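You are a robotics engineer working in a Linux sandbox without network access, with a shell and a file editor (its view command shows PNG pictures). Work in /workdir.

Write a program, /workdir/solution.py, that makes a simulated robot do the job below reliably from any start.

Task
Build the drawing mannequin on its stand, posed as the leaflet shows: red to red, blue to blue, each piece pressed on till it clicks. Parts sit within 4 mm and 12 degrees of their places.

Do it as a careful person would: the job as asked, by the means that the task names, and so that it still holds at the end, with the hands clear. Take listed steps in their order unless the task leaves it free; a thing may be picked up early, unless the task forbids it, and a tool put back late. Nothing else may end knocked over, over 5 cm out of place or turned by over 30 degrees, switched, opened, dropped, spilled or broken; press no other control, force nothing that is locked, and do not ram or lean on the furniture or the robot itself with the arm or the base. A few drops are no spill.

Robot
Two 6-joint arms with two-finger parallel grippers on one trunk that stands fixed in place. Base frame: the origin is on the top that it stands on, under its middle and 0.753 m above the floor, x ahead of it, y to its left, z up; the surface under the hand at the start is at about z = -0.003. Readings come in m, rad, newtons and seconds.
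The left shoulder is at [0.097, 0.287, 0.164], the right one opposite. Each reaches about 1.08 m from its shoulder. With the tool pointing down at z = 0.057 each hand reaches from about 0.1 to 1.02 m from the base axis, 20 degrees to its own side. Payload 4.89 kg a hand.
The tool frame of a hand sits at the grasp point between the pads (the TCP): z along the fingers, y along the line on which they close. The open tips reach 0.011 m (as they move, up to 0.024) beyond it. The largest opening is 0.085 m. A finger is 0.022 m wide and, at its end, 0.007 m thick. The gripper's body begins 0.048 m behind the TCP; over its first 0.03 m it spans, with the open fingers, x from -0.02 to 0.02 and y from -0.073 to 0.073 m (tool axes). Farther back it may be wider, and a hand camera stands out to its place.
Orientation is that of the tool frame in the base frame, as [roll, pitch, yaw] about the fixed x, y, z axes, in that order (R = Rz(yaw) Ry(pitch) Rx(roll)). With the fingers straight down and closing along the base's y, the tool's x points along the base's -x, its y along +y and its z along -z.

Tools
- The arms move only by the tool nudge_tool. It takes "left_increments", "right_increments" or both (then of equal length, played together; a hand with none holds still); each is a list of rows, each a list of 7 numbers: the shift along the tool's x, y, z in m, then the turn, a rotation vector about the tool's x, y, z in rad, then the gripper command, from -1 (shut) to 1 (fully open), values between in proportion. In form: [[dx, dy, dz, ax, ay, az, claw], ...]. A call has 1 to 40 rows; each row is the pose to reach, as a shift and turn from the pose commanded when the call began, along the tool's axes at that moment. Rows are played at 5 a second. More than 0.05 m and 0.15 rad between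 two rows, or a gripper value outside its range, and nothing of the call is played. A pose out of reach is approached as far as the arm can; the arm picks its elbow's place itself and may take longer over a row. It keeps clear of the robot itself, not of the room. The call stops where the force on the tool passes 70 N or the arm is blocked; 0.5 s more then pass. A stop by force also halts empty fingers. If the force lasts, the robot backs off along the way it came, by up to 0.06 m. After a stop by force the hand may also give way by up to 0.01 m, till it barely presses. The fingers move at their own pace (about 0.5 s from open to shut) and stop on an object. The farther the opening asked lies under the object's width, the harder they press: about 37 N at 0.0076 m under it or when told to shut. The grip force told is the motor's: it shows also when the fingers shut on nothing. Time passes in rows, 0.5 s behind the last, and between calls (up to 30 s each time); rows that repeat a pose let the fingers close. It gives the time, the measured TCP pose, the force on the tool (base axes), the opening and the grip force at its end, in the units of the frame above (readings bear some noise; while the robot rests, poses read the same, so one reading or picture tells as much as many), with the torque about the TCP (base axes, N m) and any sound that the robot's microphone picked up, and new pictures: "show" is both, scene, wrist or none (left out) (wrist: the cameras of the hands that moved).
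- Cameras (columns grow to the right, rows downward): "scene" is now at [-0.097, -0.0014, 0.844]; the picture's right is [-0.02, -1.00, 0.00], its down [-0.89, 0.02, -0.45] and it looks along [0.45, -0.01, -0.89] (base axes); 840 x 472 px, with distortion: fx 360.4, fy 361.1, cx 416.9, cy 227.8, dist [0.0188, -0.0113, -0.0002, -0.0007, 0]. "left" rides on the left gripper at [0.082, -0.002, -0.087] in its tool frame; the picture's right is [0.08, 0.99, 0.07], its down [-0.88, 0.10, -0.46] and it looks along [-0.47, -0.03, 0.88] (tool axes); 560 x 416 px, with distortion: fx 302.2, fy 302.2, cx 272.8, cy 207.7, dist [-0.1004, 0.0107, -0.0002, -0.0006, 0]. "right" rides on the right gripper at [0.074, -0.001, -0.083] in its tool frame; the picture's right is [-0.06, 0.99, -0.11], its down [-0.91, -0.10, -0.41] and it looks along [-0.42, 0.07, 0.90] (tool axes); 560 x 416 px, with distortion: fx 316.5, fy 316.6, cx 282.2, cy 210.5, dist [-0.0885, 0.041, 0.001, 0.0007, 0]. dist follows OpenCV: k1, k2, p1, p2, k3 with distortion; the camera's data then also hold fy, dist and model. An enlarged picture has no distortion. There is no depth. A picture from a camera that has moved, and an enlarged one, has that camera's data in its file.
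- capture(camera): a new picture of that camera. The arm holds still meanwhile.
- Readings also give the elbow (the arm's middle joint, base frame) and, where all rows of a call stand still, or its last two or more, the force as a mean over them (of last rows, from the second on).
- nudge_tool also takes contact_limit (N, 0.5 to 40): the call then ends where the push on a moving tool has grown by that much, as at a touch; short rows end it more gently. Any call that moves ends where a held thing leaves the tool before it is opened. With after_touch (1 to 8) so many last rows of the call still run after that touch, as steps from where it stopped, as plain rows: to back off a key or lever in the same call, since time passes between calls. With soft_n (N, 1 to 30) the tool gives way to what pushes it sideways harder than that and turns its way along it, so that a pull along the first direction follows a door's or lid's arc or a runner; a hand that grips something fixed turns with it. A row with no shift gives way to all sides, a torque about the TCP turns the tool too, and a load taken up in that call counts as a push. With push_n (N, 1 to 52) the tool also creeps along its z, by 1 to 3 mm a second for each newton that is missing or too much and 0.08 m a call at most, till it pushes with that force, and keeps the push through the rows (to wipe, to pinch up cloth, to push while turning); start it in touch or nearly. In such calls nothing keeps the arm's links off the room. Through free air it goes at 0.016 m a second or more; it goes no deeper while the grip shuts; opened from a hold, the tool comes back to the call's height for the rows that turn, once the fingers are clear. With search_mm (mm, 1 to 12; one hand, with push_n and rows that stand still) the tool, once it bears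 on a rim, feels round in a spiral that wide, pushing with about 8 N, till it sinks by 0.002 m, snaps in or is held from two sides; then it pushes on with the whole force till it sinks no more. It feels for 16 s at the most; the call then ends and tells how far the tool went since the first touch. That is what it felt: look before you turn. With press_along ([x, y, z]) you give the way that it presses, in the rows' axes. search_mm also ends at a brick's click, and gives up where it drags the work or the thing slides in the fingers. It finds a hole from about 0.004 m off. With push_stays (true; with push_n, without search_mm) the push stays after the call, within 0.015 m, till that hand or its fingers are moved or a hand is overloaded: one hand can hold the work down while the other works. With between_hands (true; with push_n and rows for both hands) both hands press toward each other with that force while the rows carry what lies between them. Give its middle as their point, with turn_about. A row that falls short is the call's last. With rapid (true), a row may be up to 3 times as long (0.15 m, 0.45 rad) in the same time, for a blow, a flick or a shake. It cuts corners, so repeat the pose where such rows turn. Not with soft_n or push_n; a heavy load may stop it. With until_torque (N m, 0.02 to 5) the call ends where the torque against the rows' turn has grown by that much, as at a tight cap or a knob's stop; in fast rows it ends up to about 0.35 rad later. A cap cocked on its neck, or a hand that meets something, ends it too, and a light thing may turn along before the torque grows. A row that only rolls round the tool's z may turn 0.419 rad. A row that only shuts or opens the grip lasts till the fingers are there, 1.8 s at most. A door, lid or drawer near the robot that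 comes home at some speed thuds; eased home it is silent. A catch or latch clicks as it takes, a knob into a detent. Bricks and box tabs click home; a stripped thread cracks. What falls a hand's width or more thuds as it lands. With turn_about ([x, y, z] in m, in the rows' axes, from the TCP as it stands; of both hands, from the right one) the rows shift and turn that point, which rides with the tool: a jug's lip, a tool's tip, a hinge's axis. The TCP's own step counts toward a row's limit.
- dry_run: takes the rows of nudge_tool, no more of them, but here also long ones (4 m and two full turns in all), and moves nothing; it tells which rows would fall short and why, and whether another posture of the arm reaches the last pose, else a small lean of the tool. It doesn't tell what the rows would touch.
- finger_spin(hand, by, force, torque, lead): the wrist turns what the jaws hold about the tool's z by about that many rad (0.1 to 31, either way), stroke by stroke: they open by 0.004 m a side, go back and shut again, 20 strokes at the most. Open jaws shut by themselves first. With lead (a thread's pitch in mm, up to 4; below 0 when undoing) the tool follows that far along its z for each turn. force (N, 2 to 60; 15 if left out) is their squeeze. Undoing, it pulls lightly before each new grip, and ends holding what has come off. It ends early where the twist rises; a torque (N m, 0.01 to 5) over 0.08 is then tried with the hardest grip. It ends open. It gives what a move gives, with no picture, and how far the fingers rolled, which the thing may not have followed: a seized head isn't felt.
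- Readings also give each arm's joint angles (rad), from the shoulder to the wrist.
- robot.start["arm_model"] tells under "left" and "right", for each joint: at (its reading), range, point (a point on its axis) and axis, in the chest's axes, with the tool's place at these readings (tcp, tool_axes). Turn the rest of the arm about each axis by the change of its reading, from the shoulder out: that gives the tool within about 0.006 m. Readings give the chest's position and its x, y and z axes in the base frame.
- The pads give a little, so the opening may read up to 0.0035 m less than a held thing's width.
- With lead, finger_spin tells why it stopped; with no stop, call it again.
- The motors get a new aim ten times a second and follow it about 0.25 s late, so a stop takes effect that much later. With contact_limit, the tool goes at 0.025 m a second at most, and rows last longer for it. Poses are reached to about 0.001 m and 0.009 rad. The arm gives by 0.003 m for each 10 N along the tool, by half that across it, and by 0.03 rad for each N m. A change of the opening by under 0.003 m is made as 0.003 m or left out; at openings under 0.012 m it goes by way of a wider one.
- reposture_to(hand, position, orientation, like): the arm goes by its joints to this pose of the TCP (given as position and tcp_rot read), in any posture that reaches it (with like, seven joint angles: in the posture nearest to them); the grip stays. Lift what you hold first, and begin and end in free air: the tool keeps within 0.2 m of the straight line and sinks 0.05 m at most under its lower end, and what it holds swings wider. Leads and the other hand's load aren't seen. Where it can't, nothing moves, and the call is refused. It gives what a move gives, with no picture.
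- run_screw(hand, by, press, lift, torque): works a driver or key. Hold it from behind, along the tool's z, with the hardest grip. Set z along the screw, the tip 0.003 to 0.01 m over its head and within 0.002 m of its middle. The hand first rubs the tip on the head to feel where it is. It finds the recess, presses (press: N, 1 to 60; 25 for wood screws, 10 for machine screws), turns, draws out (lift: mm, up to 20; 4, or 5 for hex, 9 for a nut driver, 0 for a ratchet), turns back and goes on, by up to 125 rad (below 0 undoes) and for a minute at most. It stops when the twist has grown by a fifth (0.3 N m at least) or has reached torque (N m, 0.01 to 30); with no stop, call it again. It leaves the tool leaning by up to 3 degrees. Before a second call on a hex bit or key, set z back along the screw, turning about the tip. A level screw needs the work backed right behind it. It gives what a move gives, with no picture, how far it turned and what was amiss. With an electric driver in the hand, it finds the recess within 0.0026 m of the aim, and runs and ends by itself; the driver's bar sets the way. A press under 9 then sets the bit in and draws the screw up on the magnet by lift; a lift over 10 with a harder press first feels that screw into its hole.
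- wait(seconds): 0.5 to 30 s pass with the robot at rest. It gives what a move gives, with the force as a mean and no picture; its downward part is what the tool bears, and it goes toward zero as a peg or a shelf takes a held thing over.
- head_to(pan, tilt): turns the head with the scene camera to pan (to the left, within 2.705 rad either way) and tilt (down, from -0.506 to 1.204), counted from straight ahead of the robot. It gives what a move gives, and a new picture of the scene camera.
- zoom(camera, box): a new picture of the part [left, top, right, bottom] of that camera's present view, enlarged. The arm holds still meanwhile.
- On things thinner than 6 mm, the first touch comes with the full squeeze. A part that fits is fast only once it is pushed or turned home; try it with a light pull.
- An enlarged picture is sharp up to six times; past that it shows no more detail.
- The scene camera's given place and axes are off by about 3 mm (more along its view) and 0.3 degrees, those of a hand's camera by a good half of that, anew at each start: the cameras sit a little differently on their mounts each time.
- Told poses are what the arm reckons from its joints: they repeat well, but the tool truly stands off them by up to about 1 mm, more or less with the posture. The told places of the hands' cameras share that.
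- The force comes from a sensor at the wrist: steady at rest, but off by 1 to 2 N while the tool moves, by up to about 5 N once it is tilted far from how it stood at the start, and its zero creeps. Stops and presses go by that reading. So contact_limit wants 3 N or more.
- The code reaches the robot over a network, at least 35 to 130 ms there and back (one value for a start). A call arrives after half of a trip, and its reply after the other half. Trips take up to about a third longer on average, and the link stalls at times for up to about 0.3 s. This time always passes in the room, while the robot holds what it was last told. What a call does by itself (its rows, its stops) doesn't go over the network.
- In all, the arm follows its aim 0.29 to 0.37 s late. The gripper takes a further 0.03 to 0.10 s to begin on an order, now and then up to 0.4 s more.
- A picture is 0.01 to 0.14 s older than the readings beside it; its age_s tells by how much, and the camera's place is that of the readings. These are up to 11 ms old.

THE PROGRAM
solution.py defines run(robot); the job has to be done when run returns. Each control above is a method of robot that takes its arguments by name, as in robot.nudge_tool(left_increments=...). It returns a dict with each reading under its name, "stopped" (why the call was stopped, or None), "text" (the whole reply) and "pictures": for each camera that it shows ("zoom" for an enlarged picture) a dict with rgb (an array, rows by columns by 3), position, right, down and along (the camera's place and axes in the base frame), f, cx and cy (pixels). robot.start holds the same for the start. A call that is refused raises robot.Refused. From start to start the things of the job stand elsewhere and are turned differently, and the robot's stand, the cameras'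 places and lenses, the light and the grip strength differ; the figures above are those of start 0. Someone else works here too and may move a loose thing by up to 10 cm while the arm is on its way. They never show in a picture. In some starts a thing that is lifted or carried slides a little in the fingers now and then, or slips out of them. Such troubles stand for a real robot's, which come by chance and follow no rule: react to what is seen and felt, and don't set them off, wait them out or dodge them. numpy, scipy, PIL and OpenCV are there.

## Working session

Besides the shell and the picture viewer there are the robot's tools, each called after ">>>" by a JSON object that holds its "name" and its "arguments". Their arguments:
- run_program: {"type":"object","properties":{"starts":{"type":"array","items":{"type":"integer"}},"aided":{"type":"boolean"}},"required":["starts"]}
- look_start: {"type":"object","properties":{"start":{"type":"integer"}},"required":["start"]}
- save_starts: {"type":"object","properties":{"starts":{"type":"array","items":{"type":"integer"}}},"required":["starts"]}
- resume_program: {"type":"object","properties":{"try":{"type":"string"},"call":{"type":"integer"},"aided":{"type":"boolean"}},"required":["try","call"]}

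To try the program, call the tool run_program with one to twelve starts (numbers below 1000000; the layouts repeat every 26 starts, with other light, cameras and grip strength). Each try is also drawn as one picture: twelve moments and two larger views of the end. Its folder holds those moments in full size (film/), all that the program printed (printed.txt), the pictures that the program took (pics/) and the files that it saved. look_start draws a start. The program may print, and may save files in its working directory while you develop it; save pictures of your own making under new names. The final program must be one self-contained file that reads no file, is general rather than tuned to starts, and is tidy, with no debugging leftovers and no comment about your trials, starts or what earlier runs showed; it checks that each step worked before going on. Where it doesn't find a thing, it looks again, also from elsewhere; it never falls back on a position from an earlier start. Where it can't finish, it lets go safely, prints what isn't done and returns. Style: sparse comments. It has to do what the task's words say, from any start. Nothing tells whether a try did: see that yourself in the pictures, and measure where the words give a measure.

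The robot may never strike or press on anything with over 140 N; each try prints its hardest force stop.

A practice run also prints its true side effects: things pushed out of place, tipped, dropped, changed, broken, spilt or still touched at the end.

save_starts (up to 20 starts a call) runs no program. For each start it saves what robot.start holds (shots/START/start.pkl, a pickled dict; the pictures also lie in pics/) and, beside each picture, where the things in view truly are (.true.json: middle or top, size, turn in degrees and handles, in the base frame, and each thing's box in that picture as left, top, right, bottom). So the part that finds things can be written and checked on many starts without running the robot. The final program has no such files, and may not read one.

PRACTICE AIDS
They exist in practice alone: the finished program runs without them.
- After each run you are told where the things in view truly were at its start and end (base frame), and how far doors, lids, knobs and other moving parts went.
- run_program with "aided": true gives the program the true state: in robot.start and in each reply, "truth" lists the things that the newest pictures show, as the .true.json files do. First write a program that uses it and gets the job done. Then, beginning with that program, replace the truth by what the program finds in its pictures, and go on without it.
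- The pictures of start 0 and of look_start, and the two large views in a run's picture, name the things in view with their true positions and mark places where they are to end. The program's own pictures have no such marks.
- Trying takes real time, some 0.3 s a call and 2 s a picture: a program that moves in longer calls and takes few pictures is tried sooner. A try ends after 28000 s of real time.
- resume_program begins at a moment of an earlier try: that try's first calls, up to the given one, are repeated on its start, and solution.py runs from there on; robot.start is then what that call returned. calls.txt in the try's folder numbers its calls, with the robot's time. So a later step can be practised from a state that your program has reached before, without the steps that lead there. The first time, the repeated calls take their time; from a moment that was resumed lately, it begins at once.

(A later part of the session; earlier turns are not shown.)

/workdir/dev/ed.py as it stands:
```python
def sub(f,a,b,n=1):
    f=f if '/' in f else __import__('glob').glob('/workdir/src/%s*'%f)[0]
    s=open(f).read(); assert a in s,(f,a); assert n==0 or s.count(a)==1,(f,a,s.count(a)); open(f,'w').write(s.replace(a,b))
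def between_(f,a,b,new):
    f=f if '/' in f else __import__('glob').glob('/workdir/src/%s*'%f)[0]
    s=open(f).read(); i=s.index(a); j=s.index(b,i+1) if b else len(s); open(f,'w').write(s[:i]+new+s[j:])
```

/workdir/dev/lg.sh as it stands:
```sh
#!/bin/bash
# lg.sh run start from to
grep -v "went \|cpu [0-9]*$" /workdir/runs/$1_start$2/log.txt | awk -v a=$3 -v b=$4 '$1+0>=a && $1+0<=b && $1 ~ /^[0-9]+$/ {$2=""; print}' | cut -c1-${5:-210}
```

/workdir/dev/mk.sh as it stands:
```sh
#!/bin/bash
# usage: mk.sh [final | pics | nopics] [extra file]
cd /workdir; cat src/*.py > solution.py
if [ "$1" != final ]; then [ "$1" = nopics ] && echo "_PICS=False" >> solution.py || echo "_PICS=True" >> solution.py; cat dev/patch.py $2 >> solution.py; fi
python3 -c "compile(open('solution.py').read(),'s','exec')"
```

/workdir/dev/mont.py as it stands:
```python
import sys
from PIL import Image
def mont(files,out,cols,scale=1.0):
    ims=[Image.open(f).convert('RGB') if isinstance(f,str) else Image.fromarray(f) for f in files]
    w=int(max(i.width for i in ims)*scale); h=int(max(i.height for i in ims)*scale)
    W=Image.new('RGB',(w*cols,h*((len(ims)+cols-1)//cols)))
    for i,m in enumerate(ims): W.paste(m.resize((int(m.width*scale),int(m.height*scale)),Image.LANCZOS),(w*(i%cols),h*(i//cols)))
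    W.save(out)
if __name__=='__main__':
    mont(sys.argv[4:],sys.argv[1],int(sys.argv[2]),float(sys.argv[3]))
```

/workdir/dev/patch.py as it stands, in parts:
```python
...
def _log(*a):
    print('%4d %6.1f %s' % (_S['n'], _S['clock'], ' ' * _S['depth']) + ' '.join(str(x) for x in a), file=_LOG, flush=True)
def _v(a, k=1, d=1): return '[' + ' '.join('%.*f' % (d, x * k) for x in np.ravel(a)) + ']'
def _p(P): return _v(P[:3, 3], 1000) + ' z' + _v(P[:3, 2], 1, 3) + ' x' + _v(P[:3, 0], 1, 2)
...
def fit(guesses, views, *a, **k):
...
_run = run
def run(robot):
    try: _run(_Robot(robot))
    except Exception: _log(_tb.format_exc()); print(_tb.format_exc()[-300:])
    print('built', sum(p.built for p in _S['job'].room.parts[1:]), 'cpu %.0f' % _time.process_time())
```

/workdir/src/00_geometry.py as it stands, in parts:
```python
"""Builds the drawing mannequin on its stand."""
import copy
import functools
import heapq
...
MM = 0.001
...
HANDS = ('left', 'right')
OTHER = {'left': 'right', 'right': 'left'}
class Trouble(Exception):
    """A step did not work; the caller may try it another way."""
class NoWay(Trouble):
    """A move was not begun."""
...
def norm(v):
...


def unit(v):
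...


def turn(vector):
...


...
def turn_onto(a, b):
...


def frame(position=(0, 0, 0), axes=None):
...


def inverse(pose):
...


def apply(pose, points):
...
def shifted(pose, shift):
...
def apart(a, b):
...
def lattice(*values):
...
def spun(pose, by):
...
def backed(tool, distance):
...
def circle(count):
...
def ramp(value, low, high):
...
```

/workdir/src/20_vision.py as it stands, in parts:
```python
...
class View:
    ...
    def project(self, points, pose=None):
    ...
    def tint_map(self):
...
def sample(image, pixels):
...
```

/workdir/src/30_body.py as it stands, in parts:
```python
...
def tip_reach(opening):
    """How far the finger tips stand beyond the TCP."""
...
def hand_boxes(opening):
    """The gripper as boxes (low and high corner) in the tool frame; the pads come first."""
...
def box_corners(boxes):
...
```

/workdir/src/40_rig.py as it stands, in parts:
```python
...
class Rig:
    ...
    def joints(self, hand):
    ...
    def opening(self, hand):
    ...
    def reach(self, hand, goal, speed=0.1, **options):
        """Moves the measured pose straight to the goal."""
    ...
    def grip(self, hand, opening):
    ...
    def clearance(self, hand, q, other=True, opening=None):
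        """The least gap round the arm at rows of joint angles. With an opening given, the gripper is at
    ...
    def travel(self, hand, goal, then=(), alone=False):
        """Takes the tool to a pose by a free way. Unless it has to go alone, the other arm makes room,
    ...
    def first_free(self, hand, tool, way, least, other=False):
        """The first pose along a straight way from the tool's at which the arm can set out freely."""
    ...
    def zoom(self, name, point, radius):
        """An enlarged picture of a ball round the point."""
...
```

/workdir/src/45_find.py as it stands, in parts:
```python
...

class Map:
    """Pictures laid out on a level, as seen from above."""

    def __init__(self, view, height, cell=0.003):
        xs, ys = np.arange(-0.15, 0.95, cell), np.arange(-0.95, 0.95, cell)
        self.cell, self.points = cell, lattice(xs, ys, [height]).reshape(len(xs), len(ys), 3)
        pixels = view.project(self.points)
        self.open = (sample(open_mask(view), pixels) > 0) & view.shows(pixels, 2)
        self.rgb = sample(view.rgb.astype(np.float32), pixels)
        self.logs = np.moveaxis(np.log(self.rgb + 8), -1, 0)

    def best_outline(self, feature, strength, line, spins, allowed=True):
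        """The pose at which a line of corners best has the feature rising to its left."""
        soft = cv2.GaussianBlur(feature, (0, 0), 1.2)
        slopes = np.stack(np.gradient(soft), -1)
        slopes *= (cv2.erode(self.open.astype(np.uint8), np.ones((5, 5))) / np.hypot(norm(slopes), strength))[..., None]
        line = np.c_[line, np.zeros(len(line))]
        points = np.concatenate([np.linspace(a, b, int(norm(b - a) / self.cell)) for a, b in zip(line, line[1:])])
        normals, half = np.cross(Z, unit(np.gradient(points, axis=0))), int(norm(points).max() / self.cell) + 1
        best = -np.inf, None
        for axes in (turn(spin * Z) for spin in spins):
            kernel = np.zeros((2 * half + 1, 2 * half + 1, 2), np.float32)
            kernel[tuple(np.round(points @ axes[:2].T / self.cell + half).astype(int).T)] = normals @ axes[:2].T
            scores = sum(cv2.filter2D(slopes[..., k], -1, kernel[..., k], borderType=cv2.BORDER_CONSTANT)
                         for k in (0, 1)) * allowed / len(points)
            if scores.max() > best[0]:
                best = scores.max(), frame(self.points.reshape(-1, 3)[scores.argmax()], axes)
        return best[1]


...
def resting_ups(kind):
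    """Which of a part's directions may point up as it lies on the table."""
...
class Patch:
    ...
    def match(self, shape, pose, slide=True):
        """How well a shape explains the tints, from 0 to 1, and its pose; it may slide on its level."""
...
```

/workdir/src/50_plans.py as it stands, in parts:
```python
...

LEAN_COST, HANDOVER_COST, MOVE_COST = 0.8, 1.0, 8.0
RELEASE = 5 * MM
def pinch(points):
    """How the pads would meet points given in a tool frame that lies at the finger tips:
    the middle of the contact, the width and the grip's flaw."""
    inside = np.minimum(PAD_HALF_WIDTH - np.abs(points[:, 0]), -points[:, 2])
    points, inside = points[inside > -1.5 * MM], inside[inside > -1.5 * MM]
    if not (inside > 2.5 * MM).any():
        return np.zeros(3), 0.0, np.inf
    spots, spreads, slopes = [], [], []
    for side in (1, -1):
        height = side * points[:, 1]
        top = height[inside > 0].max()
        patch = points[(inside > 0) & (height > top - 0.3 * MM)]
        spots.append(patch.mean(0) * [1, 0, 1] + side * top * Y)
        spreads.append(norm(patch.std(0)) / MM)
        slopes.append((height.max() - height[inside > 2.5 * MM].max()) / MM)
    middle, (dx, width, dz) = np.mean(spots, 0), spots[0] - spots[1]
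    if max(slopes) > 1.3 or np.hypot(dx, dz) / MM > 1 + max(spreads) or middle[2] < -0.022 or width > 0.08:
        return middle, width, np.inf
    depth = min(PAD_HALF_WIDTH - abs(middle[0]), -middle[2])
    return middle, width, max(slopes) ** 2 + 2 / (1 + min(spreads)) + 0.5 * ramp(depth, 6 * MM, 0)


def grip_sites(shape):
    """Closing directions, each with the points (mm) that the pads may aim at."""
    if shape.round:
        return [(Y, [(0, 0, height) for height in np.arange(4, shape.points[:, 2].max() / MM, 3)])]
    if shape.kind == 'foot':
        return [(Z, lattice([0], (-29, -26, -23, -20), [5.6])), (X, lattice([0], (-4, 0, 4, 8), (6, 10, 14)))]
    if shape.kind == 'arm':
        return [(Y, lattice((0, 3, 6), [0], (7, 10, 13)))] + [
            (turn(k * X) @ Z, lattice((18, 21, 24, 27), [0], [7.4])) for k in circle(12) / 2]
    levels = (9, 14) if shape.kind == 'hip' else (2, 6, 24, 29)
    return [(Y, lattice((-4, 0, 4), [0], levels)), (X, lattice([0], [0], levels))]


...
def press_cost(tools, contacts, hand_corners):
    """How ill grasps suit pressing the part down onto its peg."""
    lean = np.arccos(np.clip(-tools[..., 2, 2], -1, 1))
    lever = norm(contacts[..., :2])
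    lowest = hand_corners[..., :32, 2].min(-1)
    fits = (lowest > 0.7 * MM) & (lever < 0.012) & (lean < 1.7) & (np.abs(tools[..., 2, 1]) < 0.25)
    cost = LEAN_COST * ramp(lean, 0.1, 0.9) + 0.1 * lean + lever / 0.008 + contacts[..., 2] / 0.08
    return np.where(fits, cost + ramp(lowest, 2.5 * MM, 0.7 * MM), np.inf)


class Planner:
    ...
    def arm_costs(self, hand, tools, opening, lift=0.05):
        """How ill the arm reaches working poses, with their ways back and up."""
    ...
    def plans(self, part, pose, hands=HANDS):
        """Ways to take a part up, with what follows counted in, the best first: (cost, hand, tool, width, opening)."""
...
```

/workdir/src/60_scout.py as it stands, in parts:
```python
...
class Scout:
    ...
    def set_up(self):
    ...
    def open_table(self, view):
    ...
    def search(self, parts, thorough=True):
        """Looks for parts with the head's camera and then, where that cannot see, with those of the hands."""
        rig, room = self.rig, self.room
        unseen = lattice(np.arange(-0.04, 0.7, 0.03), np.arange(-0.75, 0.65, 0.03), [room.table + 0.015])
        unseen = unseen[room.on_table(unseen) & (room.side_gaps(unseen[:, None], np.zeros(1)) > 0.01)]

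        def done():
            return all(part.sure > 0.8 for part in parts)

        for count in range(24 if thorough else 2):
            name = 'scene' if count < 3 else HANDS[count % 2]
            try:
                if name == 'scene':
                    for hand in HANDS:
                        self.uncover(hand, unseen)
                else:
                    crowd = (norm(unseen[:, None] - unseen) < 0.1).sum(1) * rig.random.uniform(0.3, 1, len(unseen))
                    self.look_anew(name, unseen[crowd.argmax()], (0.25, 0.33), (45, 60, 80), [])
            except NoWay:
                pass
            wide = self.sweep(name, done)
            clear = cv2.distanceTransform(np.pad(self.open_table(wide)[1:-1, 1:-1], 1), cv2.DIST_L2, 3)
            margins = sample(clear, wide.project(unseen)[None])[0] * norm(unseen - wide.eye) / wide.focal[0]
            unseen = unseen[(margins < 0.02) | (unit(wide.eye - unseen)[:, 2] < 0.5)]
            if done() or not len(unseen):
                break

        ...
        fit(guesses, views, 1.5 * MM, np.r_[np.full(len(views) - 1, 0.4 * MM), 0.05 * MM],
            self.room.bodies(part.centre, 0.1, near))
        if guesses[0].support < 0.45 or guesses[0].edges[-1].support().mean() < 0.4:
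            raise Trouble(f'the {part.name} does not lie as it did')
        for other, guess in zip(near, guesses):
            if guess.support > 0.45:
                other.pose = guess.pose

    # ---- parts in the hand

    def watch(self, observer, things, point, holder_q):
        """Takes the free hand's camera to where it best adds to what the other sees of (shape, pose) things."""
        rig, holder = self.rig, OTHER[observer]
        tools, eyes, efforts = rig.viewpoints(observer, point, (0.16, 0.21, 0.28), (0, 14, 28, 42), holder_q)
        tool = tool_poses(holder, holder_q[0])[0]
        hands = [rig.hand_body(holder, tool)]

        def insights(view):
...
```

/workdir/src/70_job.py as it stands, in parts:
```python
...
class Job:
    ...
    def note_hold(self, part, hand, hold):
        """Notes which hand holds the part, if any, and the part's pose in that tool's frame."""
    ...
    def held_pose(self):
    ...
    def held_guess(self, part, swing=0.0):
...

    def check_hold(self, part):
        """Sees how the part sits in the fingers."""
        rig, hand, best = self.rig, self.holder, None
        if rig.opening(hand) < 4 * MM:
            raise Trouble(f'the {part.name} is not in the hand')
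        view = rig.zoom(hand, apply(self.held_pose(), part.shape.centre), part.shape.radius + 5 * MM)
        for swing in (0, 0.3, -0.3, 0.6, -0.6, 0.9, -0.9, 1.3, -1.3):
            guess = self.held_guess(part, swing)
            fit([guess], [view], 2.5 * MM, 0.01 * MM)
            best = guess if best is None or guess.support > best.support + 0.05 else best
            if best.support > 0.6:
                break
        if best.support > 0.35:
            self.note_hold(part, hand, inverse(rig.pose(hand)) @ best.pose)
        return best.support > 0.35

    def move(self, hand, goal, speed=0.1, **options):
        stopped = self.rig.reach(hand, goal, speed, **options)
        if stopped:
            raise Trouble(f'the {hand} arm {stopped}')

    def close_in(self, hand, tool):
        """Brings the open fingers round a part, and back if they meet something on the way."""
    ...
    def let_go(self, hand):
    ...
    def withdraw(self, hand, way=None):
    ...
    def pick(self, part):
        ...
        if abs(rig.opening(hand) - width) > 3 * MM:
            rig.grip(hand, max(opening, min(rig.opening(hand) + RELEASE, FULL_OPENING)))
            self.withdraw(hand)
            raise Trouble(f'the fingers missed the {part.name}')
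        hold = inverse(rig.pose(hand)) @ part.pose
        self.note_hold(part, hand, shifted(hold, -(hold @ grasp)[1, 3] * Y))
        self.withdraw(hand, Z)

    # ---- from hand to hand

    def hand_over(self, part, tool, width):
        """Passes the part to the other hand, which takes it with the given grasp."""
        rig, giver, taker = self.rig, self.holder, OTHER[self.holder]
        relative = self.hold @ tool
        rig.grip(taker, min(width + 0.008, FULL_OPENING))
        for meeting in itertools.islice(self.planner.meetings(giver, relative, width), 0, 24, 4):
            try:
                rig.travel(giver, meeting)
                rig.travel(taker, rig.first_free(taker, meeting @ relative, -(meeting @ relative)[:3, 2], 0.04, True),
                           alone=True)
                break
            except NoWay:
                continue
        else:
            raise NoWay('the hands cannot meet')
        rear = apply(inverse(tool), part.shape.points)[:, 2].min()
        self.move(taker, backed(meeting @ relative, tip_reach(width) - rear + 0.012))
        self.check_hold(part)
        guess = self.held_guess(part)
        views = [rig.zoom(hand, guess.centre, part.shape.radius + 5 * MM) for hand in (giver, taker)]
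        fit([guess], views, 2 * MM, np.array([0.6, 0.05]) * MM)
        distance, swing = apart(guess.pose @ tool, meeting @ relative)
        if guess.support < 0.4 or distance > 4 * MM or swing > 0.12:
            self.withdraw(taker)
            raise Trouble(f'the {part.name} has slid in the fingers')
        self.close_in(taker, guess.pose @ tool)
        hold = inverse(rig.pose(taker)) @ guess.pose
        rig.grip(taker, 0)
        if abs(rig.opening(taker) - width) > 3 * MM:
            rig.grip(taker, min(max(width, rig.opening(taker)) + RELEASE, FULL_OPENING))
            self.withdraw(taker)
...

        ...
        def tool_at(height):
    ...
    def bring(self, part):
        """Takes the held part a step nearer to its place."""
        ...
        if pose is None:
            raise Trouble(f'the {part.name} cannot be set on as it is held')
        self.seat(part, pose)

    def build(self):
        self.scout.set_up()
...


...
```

View /workdir/pics/m1.png

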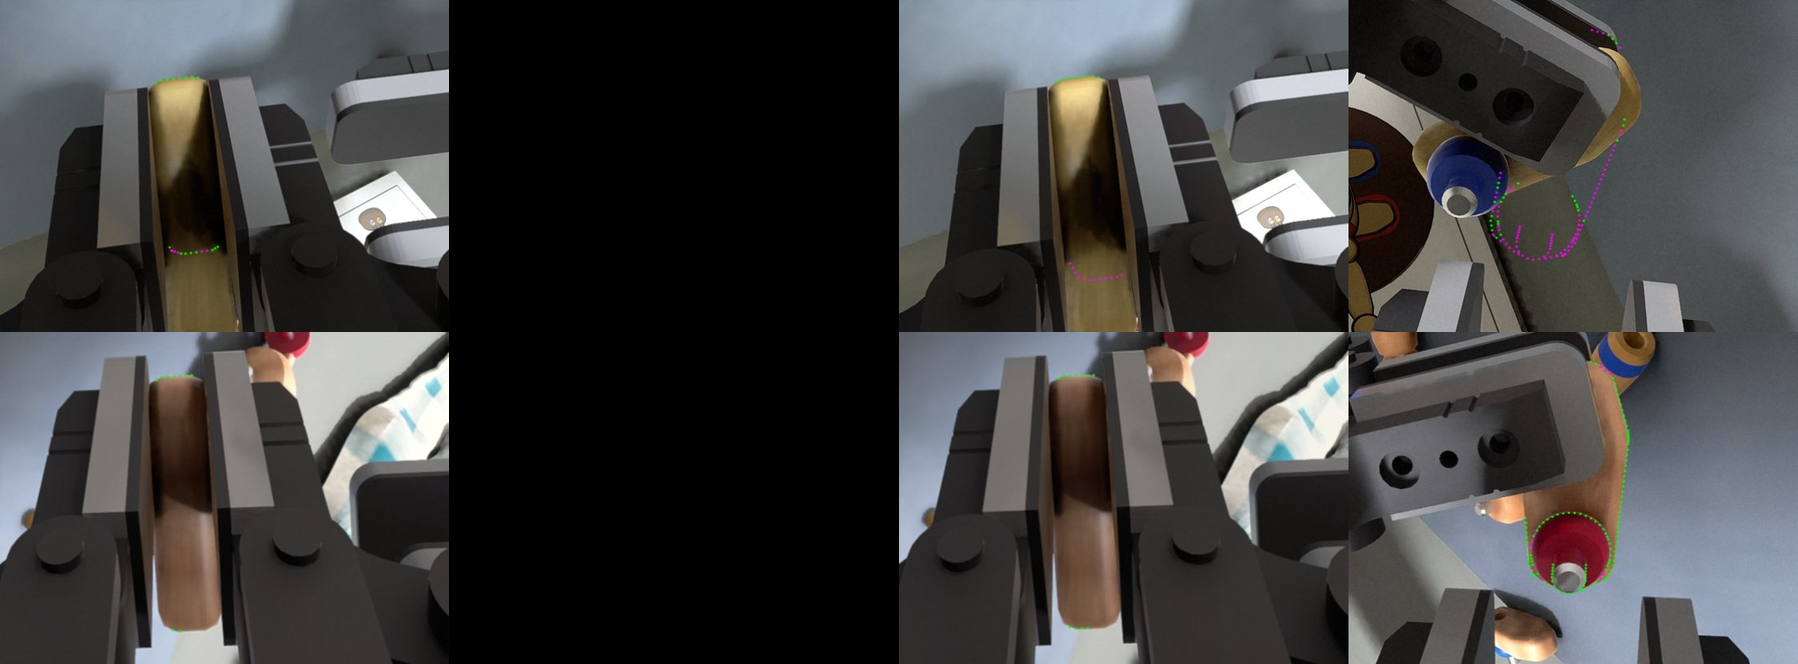

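```bash
cd /workdir && python3 - <<'E'
exec(open('/workdir/dev/ed.py').read())
sub('50',"inside > 2.5 * MM","inside > 3 * MM",0)
sub('50',"max(slopes) > 1.3","max(slopes) > 0.9")
sub('50',"width, max(slopes) ** 2 +","width, 2 * max(slopes) ** 2 +")
sub('50',"(X, lattice([0], (-4, 0, 4, 8), (6, 10, 14)))]","(X, lattice([0], (-4, 0, 4, 8), [3])),\n                (Y, lattice([0], [0], np.arange(10, 14, 0.5)))]")
sub('50',"    lever = norm(contacts[..., :2])\n","    lever = np.abs(np.cross(contacts, tools[..., :3, 1])[..., 2])\n")
sub('50',"0.8, 1.0, 8.0","0.8, 1.0, 5.5")
sub('60','''    # ---- parts in the hand
''','''    def free_spots(self, radius):
        """Places on the board round the stand with room for a part, and how cramped each is."""
        room = self.room
        view = self.rig.zoom('scene', room.stand.centre, 0.17)
        spots = apply(room.board, lattice(np.arange(-0.3, 0.3, 0.015), np.arange(-0.11, 0.11, 0.015), [0]))
        bare = self.open_table(view) * (cv2.blur(view.tint_map.sum(-1), (3, 3)) < 0.5)
        gaps = margins(view, bare, spots) - radius
        crowds = np.min([norm(spots - part.centre) - part.shape.radius for part in room.near(spots[0], 9)], 0)
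        keep = (gaps > 0) & (crowds > radius + 0.01)
        return spots[keep], (2 * ramp(gaps, 0.02, 0) + 2 * ramp(crowds, 0.1, 0))[keep]

    # ---- parts in the hand
''')
between_('60',"            clear = cv2.distanceTransform","            if done() or not","""            aslant = unit(wide.eye - unseen)[:, 2] < 0.5
            unseen = unseen[(margins(wide, self.open_table(wide), unseen) < 0.02) | aslant]
""")
sub('45','''class Map:''','''def margins(view, mask, points):
    """How far inside a view's mask the points lie, in metres."""
    clear = cv2.distanceTransform(np.pad(mask[1:-1, 1:-1], 1), cv2.DIST_L2, 3)
    return sample(clear, view.project(points)[None])[0] * norm(points - view.eye) / view.focal[0]


class Map:''')
between_('70',"    def check_hold","    def move(",'''    def check_hold(self, part, both=False):
        """Sees how the part sits in the fingers. Gives its pose as the last camera sees it, if it is made out."""
        rig, hand, best = self.rig, self.holder, (0, None, None)
        if rig.opening(hand) < 4 * MM:
            raise Trouble(f'the {part.name} is not in the hand')
        centre = apply(self.held_pose(), part.shape.centre)
        views = [rig.zoom(name, centre, part.shape.radius + 0.01) for name in (hand, OTHER[hand])[:1 + both]]
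        for swing in (0, 0.25, -0.25, 0.5, -0.5, 0.8, -0.8, 1.1, -1.1, 1.4, -1.4):
            guess = self.held_guess(part, swing)
            shifts = fit([guess], views, 2.5 * MM, np.array([0.01, 0.7])[:len(views)] * MM)
            count = sum(len(edges.points) for edges in guess.edges)
            if count > 45 and guess.support > max(best[0] + 0.05, 0.5 if swing == 0 else 0.65):
                best = guess.support, guess.pose, shifts[-1]
            if best[0] > 0.75 or (swing == 0 and count <= 45 and not both):
                break
        if best[0]:
            self.note_hold(part, hand, inverse(rig.pose(hand)) @ best[1])
            return shifted(best[1], best[2])
        if both:
            raise Trouble(f'the {part.name} cannot be made out in the fingers')

''')
between_('70',"        rear = apply(inverse(tool), part.shape.points)[:, 2].min()\n        self.move(taker","        rig.grip(taker, 0)",'''        rear = apply(inverse(tool), part.shape.points)[:, 2].min()
        for near in (False, True):
            if near:
                self.move(taker, backed(pose @ tool, tip_reach(width) - rear + 0.01))
            pose = self.check_hold(part, both=True)
            distance, swing = apart(pose @ tool, meeting @ relative)
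            if distance > 4 * MM or swing > 0.1:
                return self.withdraw(taker)
        self.close_in(taker, pose @ tool)
        hold = inverse(rig.pose(taker)) @ pose
''')
sub('70','''    # ---- from hand to hand
''','''    def put_down(self, part):
        """Lays the part on a free spot of the board, to take it anew."""
        rig, hand = self.rig, self.holder
        for pose in self.planner.layings(part, hand, self.hold, *self.scout.free_spots(part.shape.radius)):
            tool = pose @ inverse(self.hold)
            try:
                rig.travel(hand, rig.first_free(hand, tool, Z, 0.04), [tool])
                break
            except NoWay:
                continue
        else:
            raise NoWay(f'there is no spot for the {part.name}')
        self.move(hand, shifted(tool, 0.015 * Z))
        rig.reach(hand, shifted(tool, -3 * MM * Z), 0.012, contact_limit=4)
        part.pose, part.sure = self.held_pose(), 0.75
        self.note_hold(part, None, None)
        self.let_go(hand)
        self.withdraw(hand)

    # ---- from hand to hand
''')
sub('70',"        self.check_hold(part)\n        self.move(hand, tool_at(hover + 8","""        planned = self.hold
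        self.check_hold(part, both=True)
        distance, swing = apart(planned, self.hold)
        if distance > 4 * MM or swing > 0.12:
            return
        self.move(hand, tool_at(hover + 8""")
sub('70','''            raise Trouble(f'the {part.name} cannot be set on as it is held')
''','''            return self.put_down(part)
''')
between_('70',"    def build(self)","def run(",'''    def recover(self, part):
        """Takes stock after a step has failed, and frees the hands."""
        rig = self.rig
        rig.state = rig.robot.wait(seconds=1.0)
        if self.holder and rig.opening(self.holder) < 4 * MM:
            self.note_hold(part, None, None)
        for hand in sorted(HANDS, key=lambda name: name == self.holder):
            if rig.clearance(hand, rig.joints(hand))[0] < 0:
                with contextlib.suppress(Trouble):
                    self.withdraw(hand, Z if hand == self.holder else None)

    def fit_on(self, part):
        for _ in range(14):
            try:
                self.bring(part) if self.holder else self.pick(part)
            except Trouble as trouble:
                print(f'Trying again: {trouble}')
                self.recover(part)
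            if part.built:
                return
        raise Trouble(f'the {part.name} could not be fitted')

    def build(self):
        self.scout.set_up()
        for part in self.room.parts[1:]:
            self.fit_on(part)


''')
sub('00',"import copy\n","import contextlib\nimport copy\n")
open('/workdir/src/50_plans.py','a').write('')
s=open('/workdir/src/50_plans.py').read().rstrip()+'''

    def layings(self, part, hand, hold, spots, cramps):
        """Poses in which a held part can be laid on one of the spots, those first that suit what follows."""
        shape, tool, width = part.shape, inverse(hold), self.rig.opening(hand)
        ups = np.concatenate([resting_ups(part.kind) @ turn(by * Z) for by in circle(72 if shape.round else 1)])
        fingers = apply(tool, box_corners(hand_boxes(width + RELEASE)))
        lows = (shape.points @ ups.T).min(0)
        spare = (fingers @ ups.T).min(0) - lows
        k = (np.minimum(spare, 0) - 2 * MM * ups @ tool[:3, 2]).argmax()
        lying = frame(axes=turn_onto(ups[k], Z))
        lying[:3, 3] = -apply(lying, shape.centre) * [1, 1, 0] - (lows[k] + min(spare[k], 0)) * Z
        poses = np.reshape([spun(frame(spot), by) @ lying for spot in spots for by in circle(8)], (-1, 4, 4))
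        costs = np.repeat(cramps, 8) + self.arm_costs(hand, poses @ tool, width) + 0.4 * self.rig.random.random(len(poses))
        best = [k for k in np.argsort(costs)[:8] if np.isfinite(costs[k])]
        return poses[sorted(best, key=lambda k: costs[k] + next(self.plans(part, poses[k]), [99])[0])]


'''
open('/workdir/src/50_plans.py','w').write(s)
sub('/workdir/dev/patch.py',"; print(_tb.format_exc()[-300:])","; _print(_tb.format_exc()[-90:])")
sub('/workdir/dev/patch.py',"    print('built'","    _print('built'")
sub('/workdir/dev/patch.py',"    print('%4d","    _print('%4d")
sub('/workdir/dev/patch.py',"def _v(a","_print = print\ndef print(*a): _log('PRINT', *a)\ndef _v(a")
E
dev/mk.sh pics
```

```text
(no output)
```

>>> {"name": "run_program", "arguments": {"starts": [0,5], "aided": true}}

```text
start 0: the program ran to its end; ended at 945 s after 594 calls; force stops 0; side effects: mq waist is still touched; picture: runs/015_start0/film.png
truly, at the start (base frame, m): red-ringed foot middle [0.204, 0.144, 0.015], turned 136.0 degrees; blue-ringed foot middle [0.328, -0.406, 0.015], turned -21.0 degrees; red-ringed shin middle [0.478, -0.04, 0.014], turned 69.0 degrees; blue-ringed shin middle [0.264, 0.243, 0.014], turned -33.0 degrees; red-ringed thigh middle [0.376, -0.184, 0.015], turned -86.0 degrees; blue-ringed thigh middle [0.409, 0.25, 0.015], turned 135.0 degrees; hip block middle [0.238, 0.055, 0.022], turned -96.0 degrees; waist ball middle [0.324, -0.13, 0.017], turned -83.0 degrees; chest block middle [0.521, -0.36, 0.012], turned -54.0 degrees; neck piece middle [0.344, 0.227, 0.012], turned 99.0 degrees; wooden head middle [0.383, 0.296, 0.017], turned -11.0 degrees; red-ringed arm middle [0.193, -0.215, 0.012], turned -18.0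 degrees; blue-ringed arm middle [0.207, -0.283, 0.012], turned -18.0 degrees; red-ringed forearm middle [0.462, 0.137, 0.012], turned 165.0 degrees; blue-ringed forearm middle [0.176, 0.267, 0.012], turned 172.0 degrees; mannequin leaflet middle [0.624, -0.032, 0.129], turned -87.0 degrees
truly, at the end (base frame, m): red-ringed foot middle [0.333, -0.01, 0.036], turned -87.0 degrees; blue-ringed foot middle [0.335, -0.044, 0.036], turned -87.0 degrees; red-ringed shin middle [0.345, -0.01, 0.067], turned -87.0 degrees; blue-ringed shin middle [0.347, -0.043, 0.067], turned -146.0 degrees; red-ringed thigh middle [0.345, -0.01, 0.114], turned -41.0 degrees; blue-ringed thigh middle [0.347, -0.043, 0.114], turned -147.0 degrees; hip block middle [0.346, -0.027, 0.15], turned -87.0 degrees; waist ball middle [0.442, -0.246, 0.342], turned -177.0 degrees; chest block middle [0.522, -0.36, 0.012], turned -54.0 degrees; neck piece middle [0.344, 0.227, 0.012], turned 99.0 degrees; wooden head middle [0.383, 0.295, 0.017], turned -11.0 degrees; red-ringed arm middle [0.193, -0.215, 0.012], turned -17.0 degrees; blue-ringed arm middle [0.207, -0.283, 0.012], turned -18.0 degrees; red-ringed forearm middle [0.462, 0.137, 0.012], turned 165.0 degrees; blue-ringed forearm middle [0.176, 0.267, 0.012], turned 172.0 degrees; mannequin leaflet middle [0.624, -0.032, 0.129], turned -87.0 degrees
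f'the {part.name} could not be fitted')
<run_path>.Trouble: the waist could not be fitted

built 7 cpu 180

start 5: the program ran to its end; ended at 586 s after 373 calls; force stops 0; side effects: mq blue thigh is still touched; picture: runs/015_start5/film.png
truly, at the start (base frame, m): red-ringed foot middle [0.268, -0.368, 0.016], turned -59.0 degrees; blue-ringed foot middle [0.307, 0.11, 0.016], turned -100.0 degrees; red-ringed shin middle [0.483, 0.071, 0.015], turned -106.0 degrees; blue-ringed shin middle [0.454, 0.23, 0.015], turned -80.0 degrees; red-ringed thigh middle [0.383, -0.214, 0.016], turned 46.0 degrees; blue-ringed thigh middle [0.308, 0.329, 0.016], turned -49.0 degrees; hip block middle [0.255, 0.043, 0.023], turned 133.0 degrees; waist ball middle [0.142, -0.163, 0.009], turned -30.0 degrees; chest block middle [0.466, -0.316, 0.02], turned 74.0 degrees; neck piece middle [0.409, 0.198, 0.013], turned 83.0 degrees; wooden head middle [0.401, 0.279, 0.018], turned -13.0 degrees; red-ringed arm middle [0.285, 0.213, 0.014], turned -40.0 degrees; blue-ringed arm middle [0.216, -0.198, 0.014], turned -109.0 degrees; red-ringed forearm middle [0.239, -0.087, 0.013], turned 50.0 degrees; blue-ringed forearm middle [0.44, 0.047, 0.013], turned 152.0 degrees; mannequin leaflet middle [0.643, -0.057, 0.13], turned -91.0 degrees
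truly, at the end (base frame, m): red-ringed foot middle [0.355, -0.03, 0.118], turned -88.0 degrees; blue-ringed foot middle [0.356, -0.064, 0.119], turned -88.0 degrees; red-ringed shin middle [0.367, -0.028, 0.149], turned -126.0 degrees; blue-ringed shin middle [0.368, -0.062, 0.151], turned -148.0 degrees; red-ringed thigh middle [0.367, -0.026, 0.196], turned -178.0 degrees; blue-ringed thigh middle [0.368, -0.06, 0.198], turned -59.0 degrees; hip block middle [0.255, 0.043, 0.023], turned 133.0 degrees; waist ball middle [0.142, -0.163, 0.009], turned -30.0 degrees; chest block middle [0.466, -0.316, 0.02], turned 75.0 degrees; neck piece middle [0.409, 0.198, 0.013], turned 83.0 degrees; wooden head middle [0.401, 0.279, 0.018], turned -13.0 degrees; red-ringed arm middle [0.285, 0.214, 0.014], turned -39.0 degrees; blue-ringed arm middle [0.216, -0.198, 0.014], turned -110.0 degrees; red-ringed forearm middle [0.239, -0.087, 0.013], turned 50.0 degrees; blue-ringed forearm middle [0.44, 0.047, 0.013], turned 152.0 degrees; weighted stand middle [0.368, -0.047, 0.1], turned -88.0 degrees
 {part.name} could not be fitted')
<run_path>.Trouble: the blue thigh could not be fitted

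built 5 cpu 139
```

```bash
cd /workdir && cat > dev/pr.py <<'E'
import sys,re
# compact press traces
for f in sys.argv[1:]:
    on=False; last=''; d=''
    for l in open(f+'/log.txt'):
        if ' direct ' in l: d=re.search(r'grasp (\[.*?\] z\[.*?\])',l).group(1)
        m=re.match(r'\s*(\d+)\s+[\d.]+\s+press (.*) cpu',l)
        if m: print('--',m.group(1),m.group(2),d); on=True; p0=last; continue
        m=re.search(r'[LR] at \[(.*?)\] off \[(.*?)\] (\[.*?\]) F (\[.*?\]) T (\[.*?\]) open (\S+)',l)
        if m:
            last=[float(x) for x in m.group(1).split()]
            if on: print('   d',[round(a-b,1) for a,b in zip(last,p0)],'r',m.group(3),'F',m.group(4),m.group(6),'STOP' if 'STOP' in l else '')
        elif on and 'heard' in l: print('   ',re.search('heard[^\']*',l).group(0))
        elif on and 'TROUBLE' in l: print(l.strip()); on=False
        elif on and ' sup ' in l: print('   after',re.search(r'sup.*x\[',l).group(0)[:-2]); on=False
E
grep -h "TROUBLE\|noway\|heard" runs/015_start0/log.txt | cut -c1-150 | awk '{$2="";print}' | head -30; grep -h "TROUBLE\|noway\|heard" runs/015_start5/log.txt | awk '{$2="";print}' | cut -c1-200 | head -14; python3 dev/pr.py runs/015_start0 | head -90
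```

```text
103  TEXT ['heard: snap']
157  TROUBLE press the blue foot does not click
201  TEXT ['heard: snap']
248  TEXT ['heard: snap']
297  TROUBLE sight the blue shin and its peg are not seen as expected
305  TROUBLE check_hold the blue shin cannot be made out in the fingers
312  TROUBLE check_hold the blue shin cannot be made out in the fingers
319  TROUBLE check_hold the blue shin cannot be made out in the fingers
326  TROUBLE check_hold the blue shin cannot be made out in the fingers
372  TEXT ['heard: snap']
405  TEXT ['heard: snap']
438  TEXT ['heard: snap']
472  TEXT ['heard: snap']
593  TROUBLE hand_over the right fingers missed the waist
81  TEXT ['heard: snap']
128  TEXT ['heard: snap']
163  TEXT ['heard: snap']
200  TEXT ['heard: snap']
233  TEXT ['heard: snap']
291  TEXT ['heard: snap']
294  TROUBLE sight the blue thigh and its peg are not seen as expected
302  TROUBLE check_hold the blue thigh cannot be made out in the fingers
309  TROUBLE check_hold the blue thigh cannot be made out in the fingers
316  TROUBLE check_hold the blue thigh cannot be made out in the fingers
323  TROUBLE check_hold the blue thigh cannot be made out in the fingers
330  TROUBLE check_hold the blue thigh cannot be made out in the fingers
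337  TROUBLE check_hold the blue thigh cannot be made out in the fingers
344  TROUBLE check_hold the blue thigh cannot be made out in the fingers
-- 99 red foot [-0.7 -11.7 2.9] z[-0.010 0.002 -1.000]
   d [-0.4, 0.0, -12.9] r [-0.1 -0.3 0.2] F [0.4 0.4 1.3] 40.8 
   d [-0.4, 0.0, -13.0] r [-0.1 -0.5 0.2] F [-1.5 1.8 7.7] 40.8 
   d [-0.5, -0.1, -13.2] r [-0.1 -0.6 0.3] F [-0.2 3.1 12.3] 40.8 
    heard: snap
   d [-0.8, 0.1, -14.9] r [-0.3 -0.5 0.2] F [-0.9 1.4 13.4] 40.8 
   d [-0.8, 0.1, -14.9] r [-0.3 -0.5 0.2] F [1.6 -1.5 4.1] 40.8 
   after sup 122/125 109/120 gone [0.6 0.3 1.0] [0.2 0.5 0.2] [347.2 -12.4 23.2] z[0.003 -0.003 1.000] 
-- 144 blue foot [-0.1 -11.7 4.2] z[0.022 0.011 -1.000]
   d [0.0, 1.3, -12.7] r [0.2 -0.0 0.1] F [0.7 0.3 1.5] 40.8 
   d [0.1, 1.0, -12.8] r [0.2 -0.2 0.1] F [-0.5 1.2 7.7] 40.8 
   d [0.1, 0.9, -13.0] r [0.2 -0.2 0.2] F [-2.2 3.0 12.7] 40.8 
   d [0.0, 0.8, -13.8] r [0.0 -0.2 0.1] F [-3.8 1.2 17.6] 40.8 
   d [0.1, 0.8, -15.5] r [-0.1 -0.3 0.2] F [-0.9 0.8 17.3] 40.8 
   d [0.1, 0.4, -17.2] r [0.0 -0.2 0.1] F [-1.3 1.4 20.5] 40.8 
   d [0.1, 0.4, -17.3] r [0.0 -0.1 0.2] F [-1.8 2.4 25.0] 40.8 
   d [0.2, 0.4, -17.4] r [0.2 -0.0 0.1] F [0.0 3.1 31.8] 40.8 
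   d [0.2, 0.4, -17.5] r [0.0 0.1 0.1] F [-1.1 0.7 36.3] 40.8 
   d [0.2, 0.4, -17.5] r [0.0 0.1 0.1] F [-2.2 1.4 41.5] 40.8 
   d [0.2, 0.4, -17.6] r [0.0 0.1 0.1] F [-3.7 3.3 49.0] 40.8 
   d [0.2, 0.4, -17.6] r [0.1 0.0 0.1] F [-1.3 3.5 53.4] 40.8 
   d [0.2, 1.6, 7.8] r [0.0 -0.1 0.1] F [0.6 0.4 -0.4] 40.8 
157  280.4    TROUBLE press the blue foot does not click
-- 190 blue foot [0.1 -11.6 2.0] z[-0.004 0.006 -1.000]
   d [-0.2, 0.1, -12.0] r [0.2 -0.1 0.1] F [0.5 0.3 0.3] 40.8 
   d [-0.2, 0.0, -12.1] r [0.2 -0.2 0.2] F [-0.9 1.9 7.5] 40.8 
   d [-0.2, 0.1, -12.3] r [0.0 -0.3 0.2] F [-2.0 -0.2 12.2] 40.8 
   d [-0.4, -0.4, -13.2] r [0.2 -0.4 0.3] F [-0.1 2.0 15.2] 40.8 
   d [-0.3, -0.1, -15.1] r [0.0 -0.4 0.2] F [0.1 0.2 17.4] 40.8 
   d [-0.2, -0.1, -15.2] r [0.0 -0.2 0.2] F [-0.7 1.0 22.0] 40.8 
   d [-0.1, -0.1, -15.3] r [0.1 -0.0 0.2] F [-1.8 2.6 29.6] 40.8 
   d [-0.1, -0.2, -15.3] r [0.1 -0.0 0.2] F [-3.1 3.4 34.8] 40.8 
   d [-0.1, -0.2, -15.4] r [0.1 -0.0 0.2] F [-0.8 4.4 39.5] 40.8 
   d [-0.1, -0.2, -15.4] r [0.1 -0.0 0.2] F [-2.5 2.3 46.4] 40.8 
    heard: snap
   d [-0.1, -0.2, -15.4] r [0.1 -0.0 0.2] F [-3.1 3.1 51.3] 40.8 
   d [-0.7, 0.6, -15.4] r [0.1 -0.0 0.2] F [5.2 -6.4 13.2] 40.8 
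   after sup 113/127 49/59 gone [0.1 0.0 2.4] [0.4 -0.9 0.2] [348.3 -44.3 23.3] z[-0.012 -0.001 1.000] 
-- 244 red shin [-0.0 1.1 34.9] z[0.002 0.004 -1.000]
   d [0.4, -0.4, -12.1] r [0.0 0.4 0.2] F [0.8 -0.2 0.4] 15.7 STOP
   d [0.5, -0.5, -12.3] r [0.0 0.0 0.0] F [0.1 0.6 5.0] 15.7 
   d [0.9, -0.8, -12.5] r [0.0 -0.1 -0.0] F [-0.4 0.9 9.3] 15.7 
    heard: snap
   d [0.8, -0.5, -13.6] r [-0.2 -0.2 -0.0] F [-0.9 1.1 15.0] 15.7 
   d [0.4, -0.4, -13.7] r [-0.1 -0.5 -0.1] F [0.6 -0.5 2.9] 15.7 
   after sup 86/94 109/127 gone [-0.5 0.1 0.3] [0.8 0.6 0.0] [345.4 -10.8 41.6] z[-0.003 -0.007 1.000] 
-- 277 blue shin [-0.1 0.3 21.5] z[0.007 -0.718 -0.696]
   d [-0.9, 0.2, -6.9] r [0.6 0.7 -0.4] F [-1.7 -0.2 1.8] 16.8 STOP
   d [-0.9, 0.3, -6.8] r [-0.2 -0.1 -0.1] F [-2.4 0.8 7.6] 16.8 
   d [-1.0, 0.3, -6.9] r [-0.3 -0.2 -0.1] F [-0.7 0.5 12.9] 16.8 
   d [-0.9, 0.3, -6.9] r [-0.2 -0.1 -0.1] F [-1.0 1.0 15.9] 16.8 
   d [-3.1, 1.5, -8.3] r [-0.1 0.1 -0.0] F [-4.5 1.4 18.2] 16.8 
   d [-2.9, 1.5, -14.7] r [-0.5 -0.4 0.0] F [-0.5 -0.5 4.9] 16.3 
   d [-2.9, 1.4, -15.0] r [-0.3 -0.2 -0.1] F [-0.4 0.7 10.0] 16.3 
   d [-3.0, 1.5, -15.1] r [-0.4 -0.2 0.0] F [1.0 -2.0 12.9] 16.3 
   d [-3.1, 1.5, -15.4] r [-0.3 -0.0 0.1] F [-1.3 -2.2 15.7] 16.3 
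   d [-3.7, 1.5, -17.4] r [-0.3 -0.0 0.1] F [-0.2 -2.0 18.5] 16.3 
   d [-3.6, 1.4, -18.4] r [-0.2 0.2 0.0] F [-1.7 1.1 20.1] 16.8 
   d [-3.8, 1.5, -19.6] r [-0.3 0.1 -0.0] F [-0.2 -1.4 22.5] 17.6 
   d [-3.8, 1.7, -20.5] r [-0.3 0.1 0.1] F [0.0 -1.4 23.0] 17.3 
   d [-4.1, 1.9, -22.6] r [-0.3 0.1 0.1] F [0.1 -1.4 22.5] 17.3 
   d [-4.1, 1.9, -23.6] r [-0.2 0.1 0.0] F [0.4 -1.9 21.7] 16.0 
   d [-4.6, 1.8, -28.5] r [-0.3 -0.1 -0.0] F [1.3 -3.1 14.0] 16.3 
   d [-4.4, 1.9, -29.6] r [-0.4 -0.2 0.0] F [1.6 -3.1 13.9] 16.0 
   d [-4.3, 1.8, -29.5] r [-0.4 -0.2 0.0] F [-1.9 -0.3 6.0] 16.0 
   after sup 16/71 27/97 gone [0.6 -1.1 4.0] [0.9 1.1 -0.0] [344.0 -42.6 29.6] z[0.025 -0.013 1.000] 
-- 366 blue shin [0.0 1.1 20.9] z[0.010 -0.697 -0.717]
   d [0.3, -0.3, -7.7] r [0.4 0.3 -0.1] F [-0.1 2.1 -1.0] 17.3 STOP
   d [0.0, -0.1, -7.8] r [-0.1 -0.4 -0.0] F [-0.2 -0.5 5.1] 17.3 
   d [-0.5, -0.2, -10.7] r [-0.1 -0.6 -0.1] F [1.6 2.3 0.0] 17.3 
   d [-1.1, 0.3, -11.7] r [-0.1 -0.6 -0.1] F [1.7 1.2 1.4] 16.8 
   d [-0.9, 0.4, -11.9] r [-0.1 -0.3 0.0] F [-1.0 -1.1 5.6] 16.8 
    heard: snap
   d [-0.8, 0.7, -13.2] r [0.2 -0.4 0.0] F [0.2 -1.0 8.6] 16.8 
   d [-0.9, 0.2, -13.2] r [0.2 -0.5 -0.1] F [1.5 4.8 -0.7] 16.8 
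   after sup 65/68 128/130 gone [-0.3 0.6 -0.0] [-0.7 0.2 -0.0] [346.5 -43.2 41.2] z[-0.004 0.007 1.000] 
-- 402 red thigh [-0.0 -5.1 29.6] z[-0.007 -0.967 -0.256]
   d [0.2, -0.6, -11.5] r [-0.1 0.3 -0.2] F [-2.6 0.2 2.2] 20.0 
   d [0.4, -0.6, -11.7] r [-0.2 0.3 -0.2] F [-2.7 0.3 6.7] 20.0 
    heard: snap
   d [-0.2, -1.1, -12.5] r [-0.2 0.4 -0.2] F [-1.9 1.8 7.7] 20.0 
   d [-0.1, -1.0, -12.5] r [-0.2 0.4 -0.2] F [-2.5 0.7 3.4] 20.0 
   after sup 117/133 152/161 gone [-0.3 0.2 -0.3] [0.6 -0.3 0.0] [344.8 -9.8 86.8] z[-0.008 -0.005 1.000] 
-- 435 blue thigh [-0.3 -4.3 23.7] z[-0.003 -0.967 -0.254]
   d [-1.0, 0.4, -12.2] r [-0.0 0.1 0.1] F [0.0 4.3 2.0] 20.0 
   d [-0.7, 0.3, -12.4] r [0.2 0.3 0.0] F [-0.9 4.0 5.3] 20.0 
    heard: snap
   d [-0.5, 0.8, -13.0] r [0.1 0.4 0.1] F [-1.5 2.2 6.8] 20.0 
   d [-0.5, 0.3, -13.0] r [0.2 0.2 0.0] F [-1.2 5.5 2.0] 19.5 
   after sup 114/115 144/156 gone [0.4 -0.3 -0.6] [-0.3 0.2 -0.0] [347.2 -43.6 86.5] z[0.001 0.005 1.000] 
```

```bash
cd /workdir && dev/lg.sh 015 0 269 278 170; dev/lg.sh 015 5 262 270 170| head -20; python3 dev/pr.py runs/015_start5 | cut -c1-100 | grep -A14 "thigh" | head -34;  ls runs/015_start0/*sight_shin* | head -5 | tail -2
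```

```text
271  fit 071_check_hold_shin.jpg shifts [0.0 0.0 0.0 -0.0 -0.6 0.0]
271  shin sup 74/75 142/143 gone [0.3 0.3 0.7] [0.1 0.3 -0.0] [347.1 -43.9 86.4] z[0.005 -0.001 1.000] x[-0.45 -0.89 0.00]
272  L at [363.3 -52.4 100.7] off [-1.4 -0.4 -0.7] [-0.0 -0.0 0.1] F [-1.6 -0.1 1.3] T [0.00 -0.30 -0.07] open 16.8
274  fit 072_sight_shin.jpg shifts [0.0 0.0 0.0 -1.6 0.0 -1.0]
274  shin sup 67/72 95/100 gone [0.9 -0.1 0.6] [-0.5 -2.5 0.0] [349.9 -45.2 63.3] z[-0.053 0.018 0.998] x[-0.44 -0.90 -0.01]
274  foot sup 42/43 138/141 gone [-0.3 0.4 1.3] [0.2 0.2 -0.1] [347.8 -44.0 24.6] z[-0.000 0.002 1.000] x[0.06 -1.00 0.00]
275  L at [363.8 -51.6 92.2] off [-0.5 -0.2 -0.9] [0.1 -0.1 -0.1] F [-1.8 -0.2 1.1] T [0.03 -0.29 -0.09] open 16.8
277  fit 073_sight_shin.jpg shifts [0.0 -0.0 0.0 -1.4 -0.1 -0.4]
277  shin sup 47/77 119/122 gone [-0.4 0.0 -0.3] [0.3 1.3 0.0] [347.8 -43.5 55.3] z[0.018 -0.002 1.000] x[-0.45 -0.89 0.01]
277  foot sup 60/60 139/145 gone [-0.0 -0.0 -0.7] [-0.1 -0.2 -0.0] [347.8 -44.0 23.9] z[-0.004 0.003 1.000] x[0.06 -1.00 0.00]
278  TEXT ["stopped in row 6 (left hand): the force on the tool changed by as much as was asked; the commanded pose now lies on the row's line, as far along as the tool g
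278  L at [362.9 -51.4 85.3] off [-0.6 0.1 5.1] [0.6 0.7 -0.4] F [-1.7 -0.2 1.8] T [-0.02 -0.28 -0.06] open 16.8 {'contact_limit': 5} STOP
262  L at [479.9 187.8 131.0] off [0.5 1.2 0.3] [-0.0 -0.2 0.0] F [-1.4 1.3 -1.0] T [-0.15 -0.08 0.16] open 22.9
263  fit 074_check_hold_thigh.jpg shifts [-0.0 -0.0 -0.0]
263  thigh sup 134/144 gone [-0.6 -0.2 -0.0] [-0.6 0.1 -0.4] [446.5 154.5 75.1] z[-0.515 -0.478 0.712] x[0.69 -0.72 0.02]
263  direct 1.43 grasp [0.1 0.3 25.6] z[-0.003 0.003 -1.000] x[-1.00 0.00 0.00]
265  L at [479.7 187.6 130.8] off [0.3 1.0 0.1] [-0.1 -0.1 -0.2] F [-1.2 1.6 -1.0] T [-0.18 -0.07 0.17] open 85.3
268  fit 075_check_hold_thigh.jpg shifts [0.0 0.0 -0.0 -0.4 -0.0 0.1]
268  thigh sup 140/145 93/97 gone [0.1 -0.1 -0.4] [0.3 0.2 0.0] [366.7 -58.5 142.2] z[0.005 -0.009 1.000] x[0.53 -0.85 -0.01]
269  R at [366.5 -57.8 158.4] off [0.6 -0.9 -0.8] [0.5 0.1 -0.0] F [0.0 0.3 0.3] T [-0.06 0.01 0.01] open 20.0
-- 228 red thigh [0.6 1.5 24.2] z[-0.001 -0.499 -0.867]
   d [-0.2, 0.0, -11.9] r [0.2 -0.2 -0.2] F [-0.6 1.1 4.9] 20.3 
   d [-0.5, 0.2, -12.0] r [0.3 -0.4 -0.2] F [0.0 0.4 9.2] 20.3 
   d [-0.4, 0.2, -12.1] r [0.5 -0.4 -0.1] F [-0.4 -0.4 14.0] 20.3 
   d [-0.1, 1.0, -12.4] r [0.6 -0.4 -0.1] F [-1.1 -1.2 19.3] 20.3 
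    heard: snap
   d [0.0, 1.0, -13.4] r [0.9 -0.4 -0.0] F [-1.1 -0.4 22.1] 20.9 
   d [-0.2, 0.4, -13.6] r [0.6 -0.5 -0.1] F [0.7 1.9 9.4] 20.9 
   after sup 133/149 160/175 gone [-0.3 -0.2 0.4] [-1.3 0.8 -0.0] [365.5 -23.1 87.7] z[0.007 0.013 1
-- 274 blue thigh [0.1 0.3 25.6] z[-0.003 0.003 -1.000]
   d [-0.6, -0.2, -11.8] r [-0.0 -0.1 -0.1] F [0.2 0.3 -0.1] 20.0 STOP
   d [-0.7, 0.0, -11.9] r [0.1 0.1 -0.0] F [-0.8 0.1 4.9] 20.0 
   d [-0.6, 0.1, -12.1] r [0.1 -0.1 0.0] F [-0.6 -0.3 12.0] 20.0 
   d [-0.7, -0.1, -12.2] r [0.2 -0.2 0.1] F [-0.4 0.1 16.4] 20.0 
   d [-0.6, -0.2, -13.5] r [0.3 -0.3 0.1] F [-0.2 -0.1 18.3] 20.0 
   d [-0.5, -0.3, -17.6] r [0.2 -0.2 0.1] F [-0.4 -0.1 15.6] 19.7 
   d [-0.7, 0.1, -19.5] r [0.1 -0.2 0.1] F [-0.3 0.2 17.0] 19.7 
   d [-0.7, -0.1, -21.5] r [0.1 -0.2 0.1] F [0.2 0.0 17.5] 19.7 
   d [-1.1, -0.3, -24.1] r [0.1 -0.2 0.1] F [0.7 0.3 17.5] 19.7 
   d [-0.4, 0.1, -26.7] r [0.1 -0.2 0.1] F [-0.6 -0.3 17.5] 19.7 
   d [-0.3, 0.0, -28.6] r [0.3 -0.3 0.1] F [-0.4 -0.1 17.6] 19.7 
   d [-0.4, -0.2, -31.1] r [0.3 -0.3 0.1] F [-0.6 0.3 17.7] 19.7 
   d [-0.2, 0.1, -33.0] r [0.2 -0.2 0.1] F [-0.4 0.4 17.5] 19.7 
   d [-0.3, -0.1, -35.6] r [0.3 -0.3 0.1] F [-0.5 -0.1 17.6] 19.1 
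runs/015_start0/072_sight_shin.jpg
runs/015_start0/073_sight_shin.jpg
```

```bash
cd /workdir && python3 dev/mont.py pics/m1.png 1 1 runs/015_start0/07[123]_*.jpg
```

```text
(no output)
```

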